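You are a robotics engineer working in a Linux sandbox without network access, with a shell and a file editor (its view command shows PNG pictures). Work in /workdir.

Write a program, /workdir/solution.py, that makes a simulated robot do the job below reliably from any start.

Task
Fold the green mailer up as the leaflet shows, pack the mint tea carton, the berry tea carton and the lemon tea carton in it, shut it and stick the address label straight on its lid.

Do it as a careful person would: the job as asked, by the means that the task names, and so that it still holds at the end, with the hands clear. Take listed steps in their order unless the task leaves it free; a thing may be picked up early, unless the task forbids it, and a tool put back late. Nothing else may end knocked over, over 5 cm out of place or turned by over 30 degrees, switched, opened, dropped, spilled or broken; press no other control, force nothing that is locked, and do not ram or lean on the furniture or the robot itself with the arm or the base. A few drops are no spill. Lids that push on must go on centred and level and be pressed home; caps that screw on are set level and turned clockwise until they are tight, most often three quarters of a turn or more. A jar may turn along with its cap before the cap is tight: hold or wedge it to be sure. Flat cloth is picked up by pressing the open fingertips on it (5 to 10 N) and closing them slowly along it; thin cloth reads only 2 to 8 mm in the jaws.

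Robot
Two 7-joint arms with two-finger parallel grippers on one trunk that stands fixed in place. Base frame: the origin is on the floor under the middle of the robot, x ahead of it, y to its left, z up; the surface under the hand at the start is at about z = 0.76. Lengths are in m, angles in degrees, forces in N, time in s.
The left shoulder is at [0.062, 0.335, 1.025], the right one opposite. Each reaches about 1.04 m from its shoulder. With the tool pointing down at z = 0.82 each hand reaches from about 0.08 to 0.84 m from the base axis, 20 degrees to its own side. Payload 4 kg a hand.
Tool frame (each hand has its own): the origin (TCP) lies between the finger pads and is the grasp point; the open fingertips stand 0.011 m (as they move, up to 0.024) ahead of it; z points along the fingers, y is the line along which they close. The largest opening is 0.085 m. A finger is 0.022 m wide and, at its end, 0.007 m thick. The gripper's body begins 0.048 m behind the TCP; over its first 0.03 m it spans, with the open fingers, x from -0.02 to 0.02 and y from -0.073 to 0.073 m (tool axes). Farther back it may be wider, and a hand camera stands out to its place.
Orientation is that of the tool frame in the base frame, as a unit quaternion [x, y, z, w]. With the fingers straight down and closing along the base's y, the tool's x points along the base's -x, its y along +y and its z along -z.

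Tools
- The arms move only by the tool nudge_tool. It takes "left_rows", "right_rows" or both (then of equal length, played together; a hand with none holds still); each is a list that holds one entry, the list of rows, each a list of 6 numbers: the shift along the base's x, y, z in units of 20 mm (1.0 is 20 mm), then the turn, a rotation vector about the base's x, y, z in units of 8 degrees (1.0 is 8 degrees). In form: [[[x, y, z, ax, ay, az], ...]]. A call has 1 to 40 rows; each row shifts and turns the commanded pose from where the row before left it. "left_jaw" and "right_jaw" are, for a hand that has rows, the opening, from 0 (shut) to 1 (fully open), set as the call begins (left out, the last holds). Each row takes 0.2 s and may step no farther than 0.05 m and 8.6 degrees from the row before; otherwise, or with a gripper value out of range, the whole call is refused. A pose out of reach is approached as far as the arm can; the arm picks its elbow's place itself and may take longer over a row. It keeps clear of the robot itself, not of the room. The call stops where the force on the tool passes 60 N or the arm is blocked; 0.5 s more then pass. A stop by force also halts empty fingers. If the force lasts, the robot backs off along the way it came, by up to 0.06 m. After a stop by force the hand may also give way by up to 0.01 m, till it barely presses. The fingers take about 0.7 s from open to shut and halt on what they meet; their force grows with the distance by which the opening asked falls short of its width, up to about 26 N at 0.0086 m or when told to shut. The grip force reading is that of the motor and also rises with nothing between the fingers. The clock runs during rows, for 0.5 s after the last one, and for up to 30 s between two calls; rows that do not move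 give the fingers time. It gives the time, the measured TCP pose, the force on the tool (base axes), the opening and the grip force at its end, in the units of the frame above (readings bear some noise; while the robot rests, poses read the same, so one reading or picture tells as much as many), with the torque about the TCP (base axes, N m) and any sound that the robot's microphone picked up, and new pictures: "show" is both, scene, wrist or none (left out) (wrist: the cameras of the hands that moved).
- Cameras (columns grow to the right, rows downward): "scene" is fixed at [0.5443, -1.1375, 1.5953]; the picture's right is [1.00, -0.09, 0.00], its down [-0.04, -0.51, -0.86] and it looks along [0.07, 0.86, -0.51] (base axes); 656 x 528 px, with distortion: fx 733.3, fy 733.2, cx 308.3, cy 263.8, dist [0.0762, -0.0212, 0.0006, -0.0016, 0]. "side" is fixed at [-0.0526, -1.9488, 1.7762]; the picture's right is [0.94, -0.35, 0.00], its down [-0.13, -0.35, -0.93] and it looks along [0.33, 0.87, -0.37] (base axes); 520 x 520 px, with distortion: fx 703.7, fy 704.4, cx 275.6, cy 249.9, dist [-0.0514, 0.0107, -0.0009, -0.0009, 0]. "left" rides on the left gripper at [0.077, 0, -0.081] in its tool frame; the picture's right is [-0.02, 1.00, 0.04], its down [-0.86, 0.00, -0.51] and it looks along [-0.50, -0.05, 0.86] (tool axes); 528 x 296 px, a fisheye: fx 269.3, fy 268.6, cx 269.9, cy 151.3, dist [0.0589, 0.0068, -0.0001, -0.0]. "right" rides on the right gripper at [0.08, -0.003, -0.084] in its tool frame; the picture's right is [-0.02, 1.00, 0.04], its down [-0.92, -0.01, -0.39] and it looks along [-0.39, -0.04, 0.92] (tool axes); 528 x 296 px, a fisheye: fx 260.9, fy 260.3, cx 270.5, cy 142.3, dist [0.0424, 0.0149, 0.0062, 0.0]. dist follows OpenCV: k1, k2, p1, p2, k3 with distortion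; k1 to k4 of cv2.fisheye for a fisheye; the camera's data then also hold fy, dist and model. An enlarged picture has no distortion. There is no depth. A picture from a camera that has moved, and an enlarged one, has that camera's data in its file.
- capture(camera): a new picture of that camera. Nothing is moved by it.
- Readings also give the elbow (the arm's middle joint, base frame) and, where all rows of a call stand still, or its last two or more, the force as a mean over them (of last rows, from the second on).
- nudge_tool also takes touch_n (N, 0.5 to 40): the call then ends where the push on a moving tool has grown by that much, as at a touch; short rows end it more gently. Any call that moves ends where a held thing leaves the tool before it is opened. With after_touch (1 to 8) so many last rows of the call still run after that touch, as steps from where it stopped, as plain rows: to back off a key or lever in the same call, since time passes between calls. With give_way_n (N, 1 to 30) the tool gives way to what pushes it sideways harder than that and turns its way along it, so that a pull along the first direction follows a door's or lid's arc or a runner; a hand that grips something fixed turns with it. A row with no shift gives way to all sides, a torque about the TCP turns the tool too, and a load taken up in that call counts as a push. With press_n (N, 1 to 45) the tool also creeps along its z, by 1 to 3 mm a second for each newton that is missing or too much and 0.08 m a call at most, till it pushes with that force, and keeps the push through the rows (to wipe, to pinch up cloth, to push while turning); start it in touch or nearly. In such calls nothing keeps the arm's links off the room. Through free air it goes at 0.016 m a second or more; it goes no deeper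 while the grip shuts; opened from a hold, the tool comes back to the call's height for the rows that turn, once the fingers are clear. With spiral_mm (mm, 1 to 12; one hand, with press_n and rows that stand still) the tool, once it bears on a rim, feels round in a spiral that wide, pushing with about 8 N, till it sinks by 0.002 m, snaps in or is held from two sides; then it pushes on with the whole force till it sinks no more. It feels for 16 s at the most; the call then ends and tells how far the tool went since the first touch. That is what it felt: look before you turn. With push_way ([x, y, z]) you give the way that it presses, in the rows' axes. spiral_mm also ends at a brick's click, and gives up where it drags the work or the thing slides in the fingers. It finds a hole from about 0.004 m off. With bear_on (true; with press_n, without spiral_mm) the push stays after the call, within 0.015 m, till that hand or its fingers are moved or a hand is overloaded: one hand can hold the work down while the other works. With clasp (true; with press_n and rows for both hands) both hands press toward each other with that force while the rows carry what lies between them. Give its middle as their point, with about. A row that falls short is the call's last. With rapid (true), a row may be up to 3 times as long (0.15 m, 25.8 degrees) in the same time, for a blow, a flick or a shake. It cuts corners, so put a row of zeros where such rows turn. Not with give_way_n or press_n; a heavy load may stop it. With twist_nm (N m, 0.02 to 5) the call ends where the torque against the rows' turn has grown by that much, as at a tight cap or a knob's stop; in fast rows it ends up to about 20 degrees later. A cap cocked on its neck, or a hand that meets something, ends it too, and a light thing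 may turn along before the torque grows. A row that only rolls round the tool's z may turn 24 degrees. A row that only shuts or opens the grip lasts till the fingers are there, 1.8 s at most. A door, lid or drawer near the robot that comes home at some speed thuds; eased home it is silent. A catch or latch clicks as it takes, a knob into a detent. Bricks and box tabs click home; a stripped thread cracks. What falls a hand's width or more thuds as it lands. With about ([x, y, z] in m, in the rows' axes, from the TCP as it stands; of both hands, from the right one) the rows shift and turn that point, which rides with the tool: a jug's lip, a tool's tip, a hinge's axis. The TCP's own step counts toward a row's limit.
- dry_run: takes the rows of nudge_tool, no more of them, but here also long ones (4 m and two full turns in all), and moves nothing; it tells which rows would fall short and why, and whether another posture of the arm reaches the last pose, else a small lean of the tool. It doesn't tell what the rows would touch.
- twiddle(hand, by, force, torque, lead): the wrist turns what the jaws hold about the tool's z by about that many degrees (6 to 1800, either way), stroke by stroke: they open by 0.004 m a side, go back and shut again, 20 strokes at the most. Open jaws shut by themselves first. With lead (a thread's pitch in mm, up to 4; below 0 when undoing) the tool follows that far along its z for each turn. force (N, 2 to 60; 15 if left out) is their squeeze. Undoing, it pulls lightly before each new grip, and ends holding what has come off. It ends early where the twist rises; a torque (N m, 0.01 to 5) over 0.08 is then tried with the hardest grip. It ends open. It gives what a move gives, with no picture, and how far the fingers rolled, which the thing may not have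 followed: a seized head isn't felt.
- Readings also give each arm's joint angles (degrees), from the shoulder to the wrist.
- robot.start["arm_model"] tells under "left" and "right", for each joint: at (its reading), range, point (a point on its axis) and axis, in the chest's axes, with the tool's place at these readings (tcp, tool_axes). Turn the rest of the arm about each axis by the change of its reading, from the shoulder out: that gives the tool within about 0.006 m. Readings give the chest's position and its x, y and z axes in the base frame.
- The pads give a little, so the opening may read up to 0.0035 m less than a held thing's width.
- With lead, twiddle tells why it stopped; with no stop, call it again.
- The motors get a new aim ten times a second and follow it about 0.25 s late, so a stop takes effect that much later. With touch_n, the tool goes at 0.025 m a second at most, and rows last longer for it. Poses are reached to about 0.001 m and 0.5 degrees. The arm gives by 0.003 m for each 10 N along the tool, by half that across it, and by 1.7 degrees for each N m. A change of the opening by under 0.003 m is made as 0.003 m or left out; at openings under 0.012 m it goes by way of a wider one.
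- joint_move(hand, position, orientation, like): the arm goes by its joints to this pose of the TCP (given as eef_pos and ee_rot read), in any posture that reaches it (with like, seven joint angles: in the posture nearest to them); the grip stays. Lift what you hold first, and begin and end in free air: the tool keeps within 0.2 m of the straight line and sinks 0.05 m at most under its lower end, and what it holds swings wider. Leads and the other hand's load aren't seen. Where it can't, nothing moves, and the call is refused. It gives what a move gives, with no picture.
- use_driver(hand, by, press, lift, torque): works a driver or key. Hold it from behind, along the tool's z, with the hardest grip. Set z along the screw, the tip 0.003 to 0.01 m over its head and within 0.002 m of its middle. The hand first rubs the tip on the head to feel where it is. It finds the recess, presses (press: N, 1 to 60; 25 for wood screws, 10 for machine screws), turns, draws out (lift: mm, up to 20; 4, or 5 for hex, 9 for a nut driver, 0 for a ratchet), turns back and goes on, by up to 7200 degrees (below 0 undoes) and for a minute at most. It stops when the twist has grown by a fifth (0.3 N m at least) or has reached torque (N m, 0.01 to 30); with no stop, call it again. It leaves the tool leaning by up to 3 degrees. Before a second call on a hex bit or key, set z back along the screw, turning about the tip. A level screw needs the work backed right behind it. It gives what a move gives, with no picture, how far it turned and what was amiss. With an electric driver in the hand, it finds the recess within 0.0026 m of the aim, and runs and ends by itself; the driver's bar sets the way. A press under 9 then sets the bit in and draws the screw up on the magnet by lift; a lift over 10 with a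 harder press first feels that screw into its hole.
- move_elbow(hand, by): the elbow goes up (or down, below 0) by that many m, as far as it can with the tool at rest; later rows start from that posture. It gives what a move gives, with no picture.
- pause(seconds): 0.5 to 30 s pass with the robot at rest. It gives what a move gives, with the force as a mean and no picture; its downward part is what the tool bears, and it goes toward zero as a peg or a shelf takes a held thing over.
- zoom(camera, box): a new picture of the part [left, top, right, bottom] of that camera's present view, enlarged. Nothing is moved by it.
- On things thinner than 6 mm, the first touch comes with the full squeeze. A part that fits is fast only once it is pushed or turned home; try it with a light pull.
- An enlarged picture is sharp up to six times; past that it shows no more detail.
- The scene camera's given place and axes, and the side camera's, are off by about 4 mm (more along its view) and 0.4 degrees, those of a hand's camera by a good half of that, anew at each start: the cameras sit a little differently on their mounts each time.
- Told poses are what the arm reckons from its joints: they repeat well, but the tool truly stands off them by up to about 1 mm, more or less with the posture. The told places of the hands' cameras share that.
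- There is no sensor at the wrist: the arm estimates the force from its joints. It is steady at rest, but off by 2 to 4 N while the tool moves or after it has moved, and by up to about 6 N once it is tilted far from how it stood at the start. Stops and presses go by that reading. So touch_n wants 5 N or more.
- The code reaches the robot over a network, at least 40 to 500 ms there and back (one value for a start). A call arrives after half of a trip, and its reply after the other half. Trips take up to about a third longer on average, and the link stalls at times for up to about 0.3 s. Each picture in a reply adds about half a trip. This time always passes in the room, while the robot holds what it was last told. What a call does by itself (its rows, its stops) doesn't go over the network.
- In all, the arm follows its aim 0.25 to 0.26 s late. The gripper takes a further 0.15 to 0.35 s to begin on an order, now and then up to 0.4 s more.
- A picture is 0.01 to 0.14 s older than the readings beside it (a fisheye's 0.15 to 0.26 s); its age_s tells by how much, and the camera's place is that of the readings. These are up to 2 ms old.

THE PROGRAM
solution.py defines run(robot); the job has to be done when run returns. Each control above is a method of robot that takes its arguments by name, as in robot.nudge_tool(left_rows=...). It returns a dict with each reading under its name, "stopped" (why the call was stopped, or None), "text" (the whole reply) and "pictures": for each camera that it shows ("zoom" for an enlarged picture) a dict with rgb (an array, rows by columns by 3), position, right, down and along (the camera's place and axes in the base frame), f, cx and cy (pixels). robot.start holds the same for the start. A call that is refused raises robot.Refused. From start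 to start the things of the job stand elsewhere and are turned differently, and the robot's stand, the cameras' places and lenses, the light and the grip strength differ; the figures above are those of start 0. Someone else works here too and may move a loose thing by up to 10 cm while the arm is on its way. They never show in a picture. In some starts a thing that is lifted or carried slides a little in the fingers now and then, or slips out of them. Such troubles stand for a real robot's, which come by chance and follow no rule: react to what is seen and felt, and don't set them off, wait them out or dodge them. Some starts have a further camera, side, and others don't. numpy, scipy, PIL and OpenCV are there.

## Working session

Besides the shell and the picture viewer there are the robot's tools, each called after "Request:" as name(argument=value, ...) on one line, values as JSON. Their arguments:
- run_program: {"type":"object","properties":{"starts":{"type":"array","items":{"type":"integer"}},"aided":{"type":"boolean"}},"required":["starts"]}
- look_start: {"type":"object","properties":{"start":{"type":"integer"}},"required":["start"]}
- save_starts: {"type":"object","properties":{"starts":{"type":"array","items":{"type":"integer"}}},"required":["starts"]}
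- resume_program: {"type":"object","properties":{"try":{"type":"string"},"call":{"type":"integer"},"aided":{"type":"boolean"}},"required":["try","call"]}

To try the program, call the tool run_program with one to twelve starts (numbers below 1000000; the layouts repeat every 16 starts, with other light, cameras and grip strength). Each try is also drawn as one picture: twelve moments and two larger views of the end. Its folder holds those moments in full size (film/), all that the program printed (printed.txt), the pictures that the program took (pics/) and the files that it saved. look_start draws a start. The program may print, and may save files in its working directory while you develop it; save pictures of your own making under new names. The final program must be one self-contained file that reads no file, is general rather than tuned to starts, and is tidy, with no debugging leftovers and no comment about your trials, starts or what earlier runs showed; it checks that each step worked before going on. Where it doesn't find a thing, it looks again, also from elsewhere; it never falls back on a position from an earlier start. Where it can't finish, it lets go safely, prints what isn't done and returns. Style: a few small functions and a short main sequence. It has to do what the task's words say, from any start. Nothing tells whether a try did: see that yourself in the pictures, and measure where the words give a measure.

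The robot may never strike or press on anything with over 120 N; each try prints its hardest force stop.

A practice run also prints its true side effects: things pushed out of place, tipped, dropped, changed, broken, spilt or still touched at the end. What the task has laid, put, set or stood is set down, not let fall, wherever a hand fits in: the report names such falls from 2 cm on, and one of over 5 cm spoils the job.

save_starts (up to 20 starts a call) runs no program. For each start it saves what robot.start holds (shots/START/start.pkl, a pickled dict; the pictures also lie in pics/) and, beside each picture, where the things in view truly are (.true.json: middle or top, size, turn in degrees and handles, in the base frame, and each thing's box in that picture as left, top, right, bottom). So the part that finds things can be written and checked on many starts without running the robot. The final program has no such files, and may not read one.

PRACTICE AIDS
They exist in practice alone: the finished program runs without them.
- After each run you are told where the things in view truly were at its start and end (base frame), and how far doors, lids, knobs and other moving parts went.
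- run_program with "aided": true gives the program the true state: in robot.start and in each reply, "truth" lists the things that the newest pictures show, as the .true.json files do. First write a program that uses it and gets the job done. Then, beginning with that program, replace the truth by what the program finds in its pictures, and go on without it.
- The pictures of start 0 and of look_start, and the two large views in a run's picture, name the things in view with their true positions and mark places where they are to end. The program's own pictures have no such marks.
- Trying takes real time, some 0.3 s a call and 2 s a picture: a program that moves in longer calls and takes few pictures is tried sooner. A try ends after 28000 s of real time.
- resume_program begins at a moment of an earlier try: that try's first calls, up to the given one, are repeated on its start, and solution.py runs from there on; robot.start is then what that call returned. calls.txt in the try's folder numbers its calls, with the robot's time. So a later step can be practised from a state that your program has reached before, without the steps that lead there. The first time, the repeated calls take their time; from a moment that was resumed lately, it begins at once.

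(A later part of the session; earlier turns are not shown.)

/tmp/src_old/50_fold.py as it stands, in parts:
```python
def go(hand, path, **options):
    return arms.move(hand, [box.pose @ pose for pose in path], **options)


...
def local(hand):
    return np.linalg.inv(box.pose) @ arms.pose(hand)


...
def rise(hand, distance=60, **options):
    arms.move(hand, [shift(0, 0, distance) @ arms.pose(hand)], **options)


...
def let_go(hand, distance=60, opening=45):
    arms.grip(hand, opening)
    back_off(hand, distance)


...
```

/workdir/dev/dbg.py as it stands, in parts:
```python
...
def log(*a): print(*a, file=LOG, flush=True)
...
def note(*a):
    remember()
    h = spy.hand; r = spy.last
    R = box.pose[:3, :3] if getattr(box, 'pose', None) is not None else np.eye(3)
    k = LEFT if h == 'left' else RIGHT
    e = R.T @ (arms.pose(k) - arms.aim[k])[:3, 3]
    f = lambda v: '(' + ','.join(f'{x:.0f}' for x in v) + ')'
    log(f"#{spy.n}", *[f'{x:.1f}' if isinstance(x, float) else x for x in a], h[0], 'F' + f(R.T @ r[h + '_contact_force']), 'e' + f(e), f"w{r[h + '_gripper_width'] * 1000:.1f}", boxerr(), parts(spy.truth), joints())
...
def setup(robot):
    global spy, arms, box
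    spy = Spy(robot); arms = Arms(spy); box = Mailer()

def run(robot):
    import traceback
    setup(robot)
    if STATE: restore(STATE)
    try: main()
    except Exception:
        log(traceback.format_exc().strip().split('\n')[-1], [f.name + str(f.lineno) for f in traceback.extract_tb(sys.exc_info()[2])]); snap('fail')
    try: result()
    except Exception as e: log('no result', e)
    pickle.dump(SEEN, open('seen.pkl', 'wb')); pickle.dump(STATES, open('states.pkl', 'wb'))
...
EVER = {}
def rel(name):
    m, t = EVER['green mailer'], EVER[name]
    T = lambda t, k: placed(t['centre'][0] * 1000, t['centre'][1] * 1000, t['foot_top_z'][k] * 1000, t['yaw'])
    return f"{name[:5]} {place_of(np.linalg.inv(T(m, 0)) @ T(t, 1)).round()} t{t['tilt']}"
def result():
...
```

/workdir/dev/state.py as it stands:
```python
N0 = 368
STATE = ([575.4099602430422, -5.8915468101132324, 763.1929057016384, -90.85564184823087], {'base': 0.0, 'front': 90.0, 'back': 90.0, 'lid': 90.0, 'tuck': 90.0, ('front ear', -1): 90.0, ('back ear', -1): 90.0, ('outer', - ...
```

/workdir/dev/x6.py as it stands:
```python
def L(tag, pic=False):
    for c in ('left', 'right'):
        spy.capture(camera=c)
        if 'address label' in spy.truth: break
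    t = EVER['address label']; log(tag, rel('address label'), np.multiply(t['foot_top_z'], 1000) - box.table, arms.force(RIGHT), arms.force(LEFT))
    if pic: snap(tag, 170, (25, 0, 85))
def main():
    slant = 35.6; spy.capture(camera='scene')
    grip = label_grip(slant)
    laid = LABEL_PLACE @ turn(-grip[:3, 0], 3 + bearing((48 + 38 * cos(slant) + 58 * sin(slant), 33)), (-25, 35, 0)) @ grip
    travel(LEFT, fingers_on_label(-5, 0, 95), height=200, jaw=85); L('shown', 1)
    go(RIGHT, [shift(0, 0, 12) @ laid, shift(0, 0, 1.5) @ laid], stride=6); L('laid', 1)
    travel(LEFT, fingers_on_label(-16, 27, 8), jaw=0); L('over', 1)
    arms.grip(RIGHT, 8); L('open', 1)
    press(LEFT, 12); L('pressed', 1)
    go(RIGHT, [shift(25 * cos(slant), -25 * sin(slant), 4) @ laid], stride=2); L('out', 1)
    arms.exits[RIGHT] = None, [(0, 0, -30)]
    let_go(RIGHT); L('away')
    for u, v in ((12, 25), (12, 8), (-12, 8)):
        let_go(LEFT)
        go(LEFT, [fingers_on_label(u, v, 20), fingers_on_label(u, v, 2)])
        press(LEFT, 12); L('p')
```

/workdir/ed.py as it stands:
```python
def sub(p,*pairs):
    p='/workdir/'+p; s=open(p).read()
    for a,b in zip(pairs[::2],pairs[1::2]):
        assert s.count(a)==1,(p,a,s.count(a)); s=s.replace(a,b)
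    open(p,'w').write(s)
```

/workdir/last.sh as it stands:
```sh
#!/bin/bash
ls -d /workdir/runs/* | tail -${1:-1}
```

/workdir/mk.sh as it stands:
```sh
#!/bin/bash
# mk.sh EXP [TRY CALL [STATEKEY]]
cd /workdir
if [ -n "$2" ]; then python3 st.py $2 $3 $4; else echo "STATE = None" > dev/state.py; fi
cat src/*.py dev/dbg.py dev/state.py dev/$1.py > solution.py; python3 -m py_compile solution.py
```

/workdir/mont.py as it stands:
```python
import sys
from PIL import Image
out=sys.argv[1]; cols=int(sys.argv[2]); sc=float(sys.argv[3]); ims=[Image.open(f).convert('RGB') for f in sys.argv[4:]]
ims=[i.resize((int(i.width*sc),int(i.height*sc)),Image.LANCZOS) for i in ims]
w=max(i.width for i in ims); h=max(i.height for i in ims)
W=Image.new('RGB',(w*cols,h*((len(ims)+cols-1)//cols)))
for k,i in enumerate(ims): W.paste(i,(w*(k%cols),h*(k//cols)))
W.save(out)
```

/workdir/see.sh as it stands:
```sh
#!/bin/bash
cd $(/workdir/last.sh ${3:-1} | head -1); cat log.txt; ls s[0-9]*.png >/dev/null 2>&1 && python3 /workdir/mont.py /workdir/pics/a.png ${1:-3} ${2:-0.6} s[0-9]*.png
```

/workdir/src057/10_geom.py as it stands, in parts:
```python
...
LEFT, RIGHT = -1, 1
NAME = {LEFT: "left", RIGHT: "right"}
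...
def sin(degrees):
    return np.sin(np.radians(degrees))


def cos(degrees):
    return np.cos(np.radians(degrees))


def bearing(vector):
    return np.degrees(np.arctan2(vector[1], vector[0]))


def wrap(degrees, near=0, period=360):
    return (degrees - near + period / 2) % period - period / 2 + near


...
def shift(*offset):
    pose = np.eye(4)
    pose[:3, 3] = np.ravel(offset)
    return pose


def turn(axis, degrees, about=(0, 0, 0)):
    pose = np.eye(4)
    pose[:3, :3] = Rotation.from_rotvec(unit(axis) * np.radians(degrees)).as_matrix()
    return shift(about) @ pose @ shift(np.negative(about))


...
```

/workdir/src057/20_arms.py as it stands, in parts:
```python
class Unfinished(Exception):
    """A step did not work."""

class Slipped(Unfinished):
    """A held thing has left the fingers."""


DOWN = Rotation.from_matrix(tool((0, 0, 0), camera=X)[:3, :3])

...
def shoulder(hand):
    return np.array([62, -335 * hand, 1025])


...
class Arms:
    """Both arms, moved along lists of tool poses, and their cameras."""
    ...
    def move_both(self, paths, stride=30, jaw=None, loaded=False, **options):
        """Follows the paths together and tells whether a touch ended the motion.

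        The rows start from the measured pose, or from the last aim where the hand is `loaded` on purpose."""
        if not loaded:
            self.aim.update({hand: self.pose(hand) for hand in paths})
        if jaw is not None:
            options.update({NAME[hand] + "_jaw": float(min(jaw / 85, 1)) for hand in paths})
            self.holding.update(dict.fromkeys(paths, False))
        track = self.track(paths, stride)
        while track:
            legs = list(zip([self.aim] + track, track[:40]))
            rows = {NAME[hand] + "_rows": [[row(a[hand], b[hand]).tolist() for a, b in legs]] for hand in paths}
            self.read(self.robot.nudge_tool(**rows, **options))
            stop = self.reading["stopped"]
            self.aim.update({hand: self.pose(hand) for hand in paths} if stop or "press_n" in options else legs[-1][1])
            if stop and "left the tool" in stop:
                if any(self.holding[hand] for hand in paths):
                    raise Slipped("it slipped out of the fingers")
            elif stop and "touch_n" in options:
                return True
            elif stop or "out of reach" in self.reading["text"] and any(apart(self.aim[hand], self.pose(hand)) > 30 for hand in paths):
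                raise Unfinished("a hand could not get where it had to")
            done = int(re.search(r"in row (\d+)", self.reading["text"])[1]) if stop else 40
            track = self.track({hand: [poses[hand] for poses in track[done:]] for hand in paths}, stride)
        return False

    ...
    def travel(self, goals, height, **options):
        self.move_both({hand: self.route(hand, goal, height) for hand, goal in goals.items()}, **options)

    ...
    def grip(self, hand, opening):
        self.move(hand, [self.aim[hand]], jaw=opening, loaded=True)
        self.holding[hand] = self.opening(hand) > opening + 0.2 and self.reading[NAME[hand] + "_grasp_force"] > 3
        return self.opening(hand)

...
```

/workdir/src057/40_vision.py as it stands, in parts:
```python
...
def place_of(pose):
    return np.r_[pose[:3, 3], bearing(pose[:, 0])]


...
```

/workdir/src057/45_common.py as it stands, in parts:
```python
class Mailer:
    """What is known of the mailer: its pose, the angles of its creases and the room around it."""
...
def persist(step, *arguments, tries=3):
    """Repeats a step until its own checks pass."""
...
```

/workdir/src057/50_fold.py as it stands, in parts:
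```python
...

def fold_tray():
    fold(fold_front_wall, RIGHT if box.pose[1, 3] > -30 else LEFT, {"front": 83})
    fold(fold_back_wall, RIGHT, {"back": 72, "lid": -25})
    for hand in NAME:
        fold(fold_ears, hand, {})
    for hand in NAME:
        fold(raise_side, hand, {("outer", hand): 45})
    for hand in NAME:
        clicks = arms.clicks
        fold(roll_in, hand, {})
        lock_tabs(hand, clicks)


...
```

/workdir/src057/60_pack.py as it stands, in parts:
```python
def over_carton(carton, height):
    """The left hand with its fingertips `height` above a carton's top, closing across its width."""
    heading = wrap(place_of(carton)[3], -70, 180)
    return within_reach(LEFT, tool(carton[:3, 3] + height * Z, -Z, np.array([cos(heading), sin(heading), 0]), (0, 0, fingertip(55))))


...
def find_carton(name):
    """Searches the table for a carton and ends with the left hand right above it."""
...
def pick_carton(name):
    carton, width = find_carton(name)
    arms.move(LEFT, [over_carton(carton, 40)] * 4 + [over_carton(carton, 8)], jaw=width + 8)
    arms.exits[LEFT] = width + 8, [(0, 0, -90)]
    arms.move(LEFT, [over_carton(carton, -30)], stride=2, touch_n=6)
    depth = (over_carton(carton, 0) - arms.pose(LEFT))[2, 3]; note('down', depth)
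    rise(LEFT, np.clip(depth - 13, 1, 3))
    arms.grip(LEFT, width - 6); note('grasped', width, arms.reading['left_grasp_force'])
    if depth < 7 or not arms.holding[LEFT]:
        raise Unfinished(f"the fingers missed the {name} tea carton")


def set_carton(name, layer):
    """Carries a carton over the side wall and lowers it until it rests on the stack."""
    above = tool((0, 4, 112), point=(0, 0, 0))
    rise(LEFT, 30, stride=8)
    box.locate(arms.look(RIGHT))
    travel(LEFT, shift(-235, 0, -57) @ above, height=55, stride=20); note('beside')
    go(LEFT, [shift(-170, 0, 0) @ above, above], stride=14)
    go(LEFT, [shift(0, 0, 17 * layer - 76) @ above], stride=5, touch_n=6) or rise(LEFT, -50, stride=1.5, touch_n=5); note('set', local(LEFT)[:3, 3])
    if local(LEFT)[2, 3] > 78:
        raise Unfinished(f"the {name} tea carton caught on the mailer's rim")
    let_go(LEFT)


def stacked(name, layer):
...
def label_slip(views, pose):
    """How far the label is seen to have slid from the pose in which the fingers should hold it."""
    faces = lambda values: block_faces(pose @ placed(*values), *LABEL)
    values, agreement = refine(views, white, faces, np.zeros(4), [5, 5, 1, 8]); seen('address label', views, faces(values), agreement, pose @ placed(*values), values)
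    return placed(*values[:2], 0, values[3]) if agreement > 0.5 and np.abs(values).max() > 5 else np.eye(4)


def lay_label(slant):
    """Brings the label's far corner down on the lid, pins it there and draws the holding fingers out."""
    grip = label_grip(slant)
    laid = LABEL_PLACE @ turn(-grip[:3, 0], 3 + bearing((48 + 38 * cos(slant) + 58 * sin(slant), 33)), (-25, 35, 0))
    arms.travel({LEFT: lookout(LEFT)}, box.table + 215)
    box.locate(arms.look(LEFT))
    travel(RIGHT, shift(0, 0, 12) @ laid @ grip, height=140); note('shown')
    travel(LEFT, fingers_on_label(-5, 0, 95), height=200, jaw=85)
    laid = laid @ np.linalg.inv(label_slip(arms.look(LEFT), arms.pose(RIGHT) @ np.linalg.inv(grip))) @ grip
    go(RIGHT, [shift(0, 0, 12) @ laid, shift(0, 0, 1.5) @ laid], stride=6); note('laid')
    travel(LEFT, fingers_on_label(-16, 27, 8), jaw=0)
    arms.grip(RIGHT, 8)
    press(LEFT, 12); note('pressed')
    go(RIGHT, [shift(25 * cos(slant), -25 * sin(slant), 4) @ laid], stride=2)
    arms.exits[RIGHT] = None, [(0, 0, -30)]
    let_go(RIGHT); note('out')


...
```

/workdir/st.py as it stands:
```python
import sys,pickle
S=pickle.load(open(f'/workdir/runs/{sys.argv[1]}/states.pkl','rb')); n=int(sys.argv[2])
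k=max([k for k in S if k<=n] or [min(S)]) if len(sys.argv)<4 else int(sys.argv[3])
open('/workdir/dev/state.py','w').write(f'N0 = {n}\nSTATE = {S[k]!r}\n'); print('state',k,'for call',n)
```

```bash
cd /workdir; ./see.sh 3 0.6 | grep -v "all:" | cut -c1-200
```

```text
shown addre [ 18.   1. 110.   3.] t22 [ 78.8 109.8] [ 0.7  1.9 -1.2] [0.8 0.2 1.3]
laid addre [ 18.   2. 100.   3.] t21 [69.8 99.8] [0.  1.7 0.6] [1.1 0.1 1. ]
over addre [ 18.   2. 100.   3.] t23 [69.8 99.8] [0.1 2.3 0.3] [ 1.9 -2.2 -0.2]
open addre [19.  2. 96.  3.] t19 [69.8 95.8] [0.  2.2 0.4] [ 2.2 -2.6 -0.2]
pressed addre [ 19.   2. 103.   6.] t29 [ 68.8 102.8] [-0.1  2.3  0.5] [-2.  -0.6 12.6]
out addre [24.  0. 75.  7.] t8 [66.8 74.8] [ 0.9  2.6 -0.7] [-1.9 -0.6 12.6]
away addre [24.  0. 71.  7.] t3 [66.8 70.8] [ 0.8  1.1 -1.4] [-1.8 -0.5 12.5]
p addre [24.  0. 71.  7.] t3 [66.8 70.8] [ 1.2  1.2 -1.5] [ 1.3 -0.8 12.2]
p addre [24.  0. 71.  7.] t3 [66.8 70.8] [ 0.8  0.9 -1.3] [ 1.3 -1.2 11.6]
p addre [24.  0. 71.  7.] t3 [66.8 70.8] [ 0.4  1.1 -1.2] [ 1.3  0.1 11.9]
RESULT mint  [  3.   5.  19. -90.] t0 berry [ 1.  4. 35. 91.] t0 lemon [ 2.  3. 51. 90.] t0 addre [24.  0. 71.  7.] t3 B=91 F=89 Lw=89 lid=92 Rw=88 tuck=88
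```

View /workdir/pics/a.png

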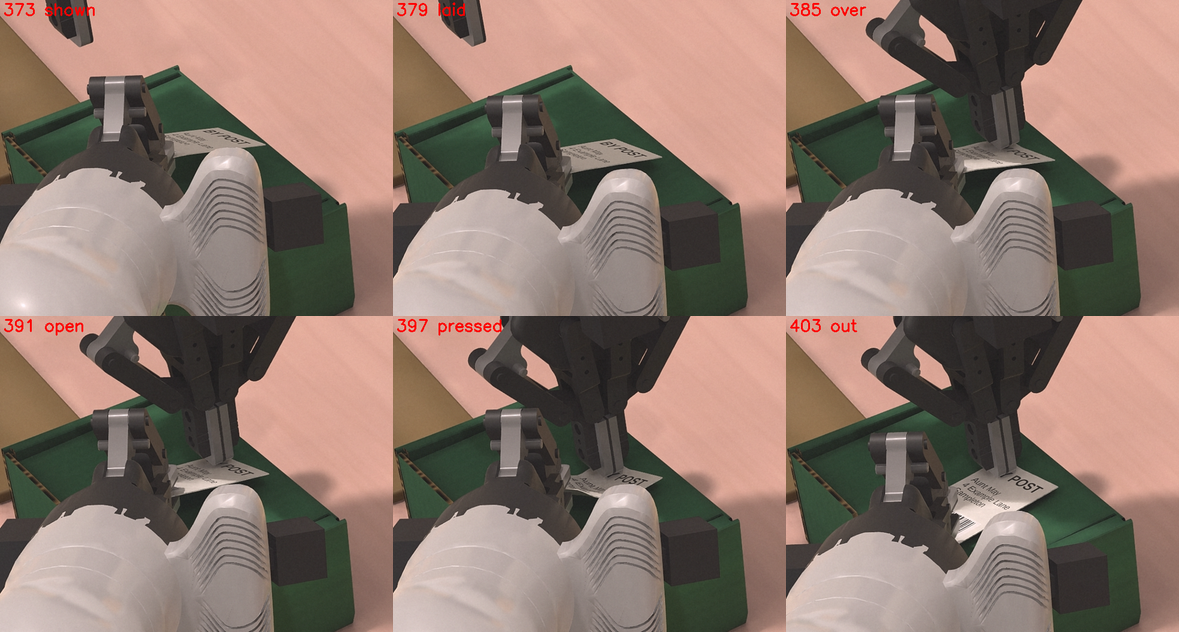

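```bash
cd /workdir && python3 - <<'E'
from ed import sub
old="turn(-grip[:3, 0], 3 + bearing((48 + 38 * cos(slant) + 58 * sin(slant), 33)), (-25, 35, 0))"
new="turn(-Y, 24 + slant / 9, (-25, 0, 0))"
sub('dev/x6.py',old,new,"if pic: snap","if 0: snap","((12, 25), (12, 8), (-12, 8))","()"); sub('src/60_pack.py',old,new,"far corner down on the lid","left edge down on the lid")
E
./mk.sh x6 057_start22 368
```

```text
state 368 for call 368
```

Request:
resume_program(try="057_start22", call=368, aided=true)

```text
start 22: the program ran to its end; ended at 918 s after 8 calls; force stops 0; side effects: parcel label is still touched; picture: runs/059_start22/film.png
truly, at the start (base frame, m): green mailer middle [0.579, -0.112, 0.765], turned -134.0 degrees; mint tea carton middle [0.566, 0.239, 0.779], turned 5.0 degrees; green mailer inside top [0.582, -0.115, 0.766], turned -134.0 degrees; berry tea carton middle [0.557, 0.324, 0.779], turned -170.0 degrees; lemon tea carton middle [0.589, 0.159, 0.779], turned -149.0 degrees; address label middle [0.543, -0.449, 0.838], turned -77.0 degrees; green mailer right outer wall middle [0.493, -0.199, 0.765], turned to -0.0 degrees (shut 90.0, open 0.0); green mailer right wall top middle [0.467, -0.226, 0.765], turned to 0.0 degrees (shut 90.0, open 0.0); green mailer right back ear middle [0.565, -0.25, 0.765], turned to 0.0 degrees (shut 90.0, open 0.0); green mailer right front ear middle [0.441, -0.129, 0.765], turned to -0.0 degrees (shut 90.0, open 0.0); green mailer right inner wall middle [0.441, -0.252, 0.765], turned to 0.0 degrees (shut 90.0, open 0.0); green mailer back wall middle [0.642, -0.174, 0.765], turned to -0.0 degrees (shut 90.0, open 0.0); green mailer front wall middle [0.517, -0.05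, 0.765], turned to 0.0 degrees (shut 90.0, open 0.0); green mailer right lid wing middle [0.632, -0.307, 0.765], turned to 0.0 degrees (shut 90.0, open 0.0); tea carton board middle [0.578, 0.234, 0.767], turned 7.0 degrees; green mailer lid middle [0.704, -0.234, 0.765], turned to -0.0 degrees (shut 90.0, open 0.0)
truly, at the end (base frame, m): green mailer middle [0.576, -0.007, 0.765], turned -91.0 degrees; address label middle [0.577, -0.025, 0.857], turned -88.0 degrees; green mailer right wall top middle [0.575, -0.093, 0.833], turned to 83.8 degrees (shut 90.0, open 0.0); green mailer lid middle [0.576, -0.007, 0.83], turned to 91.4 degrees (shut 90.0, open 0.0); green mailer right lid wing middle [0.576, -0.085, 0.805], turned to 88.1 degrees (shut 90.0, open 0.0); green mailer right front ear middle [0.544, -0.092, 0.797], turned to 89.5 degrees (shut 90.0, open 0.0); green mailer right inner wall middle [0.575, -0.089, 0.8], turned to 96.5 degrees (shut 90.0, open 0.0); green mailer front wall middle [0.521, -0.007, 0.798], turned to 89.3 degrees (shut 90.0, open 0.0); green mailer tuck flap middle [0.524, -0.007, 0.797], turned to 88.2 degrees (shut 90.0, open 0.0); green mailer right outer wall middle [0.575, -0.096, 0.799], turned to 89.7 degrees (shut 90.0, open 0.0); green mailer back wall middle [0.629, -0.008, 0.799], turned to 91.1 degrees (shut 90.0, open 0.0); green mailer left wall top middle [0.577, 0.078, 0.833], turned to 82.2 degrees (shut 90.0, open 0.0); green mailer left lid wing middle [0.578, 0.07, 0.805], turned to 89.1 degrees (shut 90.0, open 0.0); green mailer left inner wall middle [0.576, 0.074, 0.8], turned to 97.2 degrees (shut 90.0, open 0.0); green mailer left outer wall middle [0.577, 0.081, 0.799], turned to 89.6 degrees (shut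 90.0, open 0.0); tea carton board middle [0.557, 0.252, 0.767], turned -4.0 degrees
truly, parts that move: green mailer right outer wall turns from 90 (shut) to 0 (open) degrees: -0 at the start, -0 to 89.7 on the way, 89.7 at the end; green mailer right wall top turns from 90 (shut) to 0 (open) degrees: 0 at the start, 0 to 83.8 on the way, 83.8 at the end; green mailer right back ear turns from 90 (shut) to 0 (open) degrees: 0 at the start, 0 to 0 on the way, 0 at the end; green mailer right front ear turns from 90 (shut) to 0 (open) degrees: -0 at the start, -0 to 89.5 on the way, 89.5 at the end; green mailer right inner wall turns from 90 (shut) to 0 (open) degrees: 0 at the start, 0 to 96.5 on the way, 96.5 at the end; green mailer back wall turns from 90 (shut) to 0 (open) degrees: -0 at the start, -0 to 91.1 on the way, 91.1 at the end; green mailer front wall turns from 90 (shut) to 0 (open) degrees: 0 at the start, 0 to 89.3 on the way, 89.3 at the end; green mailer right lid wing turns from 90 (shut) to 0 (open) degrees: 0 at the start, 0 to 88.1 on the way, 88.1 at the end
```

```bash
cd /workdir; ./see.sh 3 0.6 | grep -v "all:" | cut -c1-200
```

```text
KeyError: 'green mailer' ['run1275', 'main1323', 'L1317', 'rel1305']
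no result 'mint tea carton'
```

```bash
cd /workdir && python3 - <<'E'
from ed import sub
sub('dev/dbg.py',"    m, t = EVER['green mailer'], EVER[name]\n","    m, t = EVER.get('green mailer'), EVER.get(name)\n    if not t: return ''\n","np.linalg.inv(T(m, 0))","np.linalg.inv(T(m, 0) if m else box.pose)")
E
./mk.sh x6 057_start22 368
```

```text
state 368 for call 368
```

Request:
resume_program(try="057_start22", call=368, aided=true)

```text
start 22: the program ran to its end; ended at 931 s after 16 calls; force stops 0; side effects: parcel label is still touched; picture: runs/060_start22/film.png
truly, at the start (base frame, m): green mailer middle [0.579, -0.112, 0.765], turned -134.0 degrees; mint tea carton middle [0.566, 0.239, 0.779], turned 5.0 degrees; green mailer inside top [0.582, -0.115, 0.766], turned -134.0 degrees; berry tea carton middle [0.557, 0.324, 0.779], turned -170.0 degrees; lemon tea carton middle [0.589, 0.159, 0.779], turned -149.0 degrees; address label middle [0.543, -0.449, 0.838], turned -77.0 degrees; green mailer right outer wall middle [0.493, -0.199, 0.765], turned to -0.0 degrees (shut 90.0, open 0.0); green mailer right wall top middle [0.467, -0.226, 0.765], turned to 0.0 degrees (shut 90.0, open 0.0); green mailer right back ear middle [0.565, -0.25, 0.765], turned to 0.0 degrees (shut 90.0, open 0.0); green mailer right front ear middle [0.441, -0.129, 0.765], turned to -0.0 degrees (shut 90.0, open 0.0); green mailer right inner wall middle [0.441, -0.252, 0.765], turned to 0.0 degrees (shut 90.0, open 0.0); green mailer back wall middle [0.642, -0.174, 0.765], turned to -0.0 degrees (shut 90.0, open 0.0); green mailer front wall middle [0.517, -0.05, 0.765], turned to 0.0 degrees (shut 90.0, open 0.0); green mailer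 right lid wing middle [0.632, -0.307, 0.765], turned to 0.0 degrees (shut 90.0, open 0.0); tea carton board middle [0.578, 0.234, 0.767], turned 7.0 degrees; green mailer lid middle [0.704, -0.234, 0.765], turned to -0.0 degrees (shut 90.0, open 0.0)
truly, at the end (base frame, m): green mailer middle [0.576, -0.007, 0.765], turned -91.0 degrees; address label middle [0.577, -0.031, 0.832], turned -88.0 degrees; green mailer lid middle [0.576, -0.007, 0.83], turned to 91.5 degrees (shut 90.0, open 0.0); green mailer back wall middle [0.629, -0.008, 0.799], turned to 91.1 degrees (shut 90.0, open 0.0); green mailer right wall top middle [0.575, -0.093, 0.833], turned to 83.8 degrees (shut 90.0, open 0.0); green mailer left wall top middle [0.577, 0.078, 0.833], turned to 82.2 degrees (shut 90.0, open 0.0); green mailer right lid wing middle [0.576, -0.085, 0.805], turned to 88.1 degrees (shut 90.0, open 0.0); green mailer left lid wing middle [0.578, 0.07, 0.805], turned to 89.1 degrees (shut 90.0, open 0.0); green mailer tuck flap middle [0.524, -0.007, 0.797], turned to 88.2 degrees (shut 90.0, open 0.0); green mailer front wall middle [0.521, -0.007, 0.798], turned to 89.3 degrees (shut 90.0, open 0.0); green mailer right inner wall middle [0.575, -0.089, 0.8], turned to 96.5 degrees (shut 90.0, open 0.0); green mailer right outer wall middle [0.575, -0.096, 0.799], turned to 89.7 degrees (shut 90.0, open 0.0); green mailer left inner wall middle [0.576, 0.074, 0.8], turned to 97.2 degrees (shut 90.0, open 0.0); green mailer left outer wall middle [0.577, 0.081, 0.799], turned to 89.6 degrees (shut 90.0, open 0.0); tea carton board middle [0.557, 0.252, 0.767], turned -4.0 degrees; milk jug middle [0.905, 0.127, 0.813], turned -160.0 degrees
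truly, parts that move: green mailer right outer wall turns from 90 (shut) to 0 (open) degrees: -0 at the start, -0 to 89.7 on the way, 89.7 at the end; green mailer right wall top turns from 90 (shut) to 0 (open) degrees: 0 at the start, 0 to 83.8 on the way, 83.8 at the end; green mailer right back ear turns from 90 (shut) to 0 (open) degrees: 0 at the start, 0 to 0 on the way, 0 at the end; green mailer right front ear turns from 90 (shut) to 0 (open) degrees: -0 at the start, -0 to -0 on the way, -0 at the end; green mailer right inner wall turns from 90 (shut) to 0 (open) degrees: 0 at the start, 0 to 96.5 on the way, 96.5 at the end; green mailer back wall turns from 90 (shut) to 0 (open) degrees: -0 at the start, -0 to 91.1 on the way, 91.1 at the end; green mailer front wall turns from 90 (shut) to 0 (open) degrees: 0 at the start, 0 to 89.3 on the way, 89.3 at the end; green mailer right lid wing turns from 90 (shut) to 0 (open) degrees: 0 at the start, 0 to 88.1 on the way, 88.1 at the end
```

```bash
cd /workdir; ./see.sh 3 0.6 | grep -v "all:" | cut -c1-200
```

```text
shown addre [ 19.   2. 110.   3.] t22 [ 78.8 109.8] [ 0.6  2.1 -0.8] [1.  0.7 1.7]
laid addre [18.  3. 97.  2.] t28 [69.8 96.8] [-0.1  2.1  0. ] [0.9 0.8 1.6]
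over addre [19.  3. 97.  2.] t29 [69.8 96.8] [-0.1  2.   0. ] [ 0.6 -1.   1. ]
open addre [19.  3. 94.  2.] t28 [68.8 93.8] [ 0.2  1.7 -0.5] [0.8 0.2 0.1]
pressed addre [19.  2. 97.  2.] t32 [67.8 96.8] [ 0.3  1.7 -0.7] [ 2.3 -1.6 12.1]
out addre [24.  1. 71.  3.] t3 [66.8 70.8] [ 1.4  2.3 -1. ] [ 2.3 -1.4 12. ]
away addre [24.  1. 71.  3.] t3 [66.8 70.8] [ 1.5  3.  -1.7] [ 2.2 -1.8 12.3]
RESULT    addre [24.  1. 71.  3.] t3 B=91 F=89 Lw=89 lid=92 tuck=88
```

```bash
cd /workdir && python3 - <<'E'
from ed import sub
sub('src/60_pack.py',"if agreement > 0.5 and np.abs(values).max() > 5 else","if agreement > 0.6 else",
"wrap(place_of(carton)[3], -70, 180)","wrap(place_of(carton)[3], bearing(carton[:3, 3] - shoulder(LEFT)) - 72, 180)",
'''    carton, width = find_carton(name)
''','''    let_go(LEFT)
    carton, width = find_carton(name)
''','''    travel(LEFT, shift(-235, 0, -57) @ above, height=55, stride=20); note('beside')
    go(LEFT, [shift(-170, 0, 0) @ above, above], stride=14)
''','''    if local(LEFT)[0, 3] < -200:
        travel(LEFT, shift(-235, 0, -57) @ above, height=55, stride=20); note('beside')
        go(LEFT, [shift(-170, 0, 0) @ above], stride=14)
    travel(LEFT, above, height=112, stride=14)
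''','''    let_go(LEFT)
    pick_carton(name)
    set_carton''','''    if not arms.holding[LEFT]:
        persist(pick_carton, name)
    set_carton''')
sub('src/20_arms.py','''                if any(self.holding[hand] for hand in paths):
                    raise Slipped("it slipped out of the fingers")
''','''                if any(self.holding[hand] for hand in paths):
                    self.holding.update(dict.fromkeys(paths, False))
                    raise Unfinished("something slipped out of the fingers")
''')
sub('src/10_geom.py','''

class Slipped(Unfinished):
    """A held thing has left the fingers."""
''','')
sub('src/50_fold.py','''def fold_tray():
''','''def fold_mailer():
    persist(square_blank)
''')
sub('dev/dbg.py','''def run(robot):
    import traceback
    setup(robot)''','''real_run = run
def run(robot):
    import traceback
    setup(robot)''')
E
cat > src/70_main.py <<'E'


def withdraw():
    """Sets down whatever is still held and takes the hands away."""
    for hand in NAME:
        with contextlib.suppress(Unfinished, arms.robot.Refused):
            if arms.holding[hand]:
                rise(hand, -120, stride=3, touch_n=6)
            let_go(hand)
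            rise(hand, max(0, 215 - local(hand)[2, 3]))


def run(robot):
    global arms, box
    arms, box = Arms(robot), Mailer()
    jobs = [fold_mailer, pack_cartons, shut_mailer, stick_label]
    try:
        while jobs:
            jobs[0]()
            jobs.pop(0)
        print("The mailer is folded, packed, shut and labelled.")
    except (Unfinished, robot.Refused) as trouble:
        withdraw()
        print(f"Stopped because {trouble}. Not done:", ", ".join(job.__name__.replace("_", " ") for job in jobs))
E
cat > dev/x1.py <<'E'
def main():
    import builtins
    global print
    print = lambda *a, **k: builtins.print(*a, **k) if k else log('RESULT', *a)
    real_run(spy)
E
./mk.sh x1
```

```text
Traceback (most recent call last):
  File "<stdin>", line 24, in <module>
  File "/workdir/ed.py", line 4, in sub
    assert s.count(a)==1,(p,a,s.count(a)); s=s.replace(a,b)
           ^^^^^^^^^^^^^
AssertionError: ('/workdir/src/10_geom.py', '\n\nclass Slipped(Unfinished):\n    """A held thing has left the fingers."""\n', 0)
```

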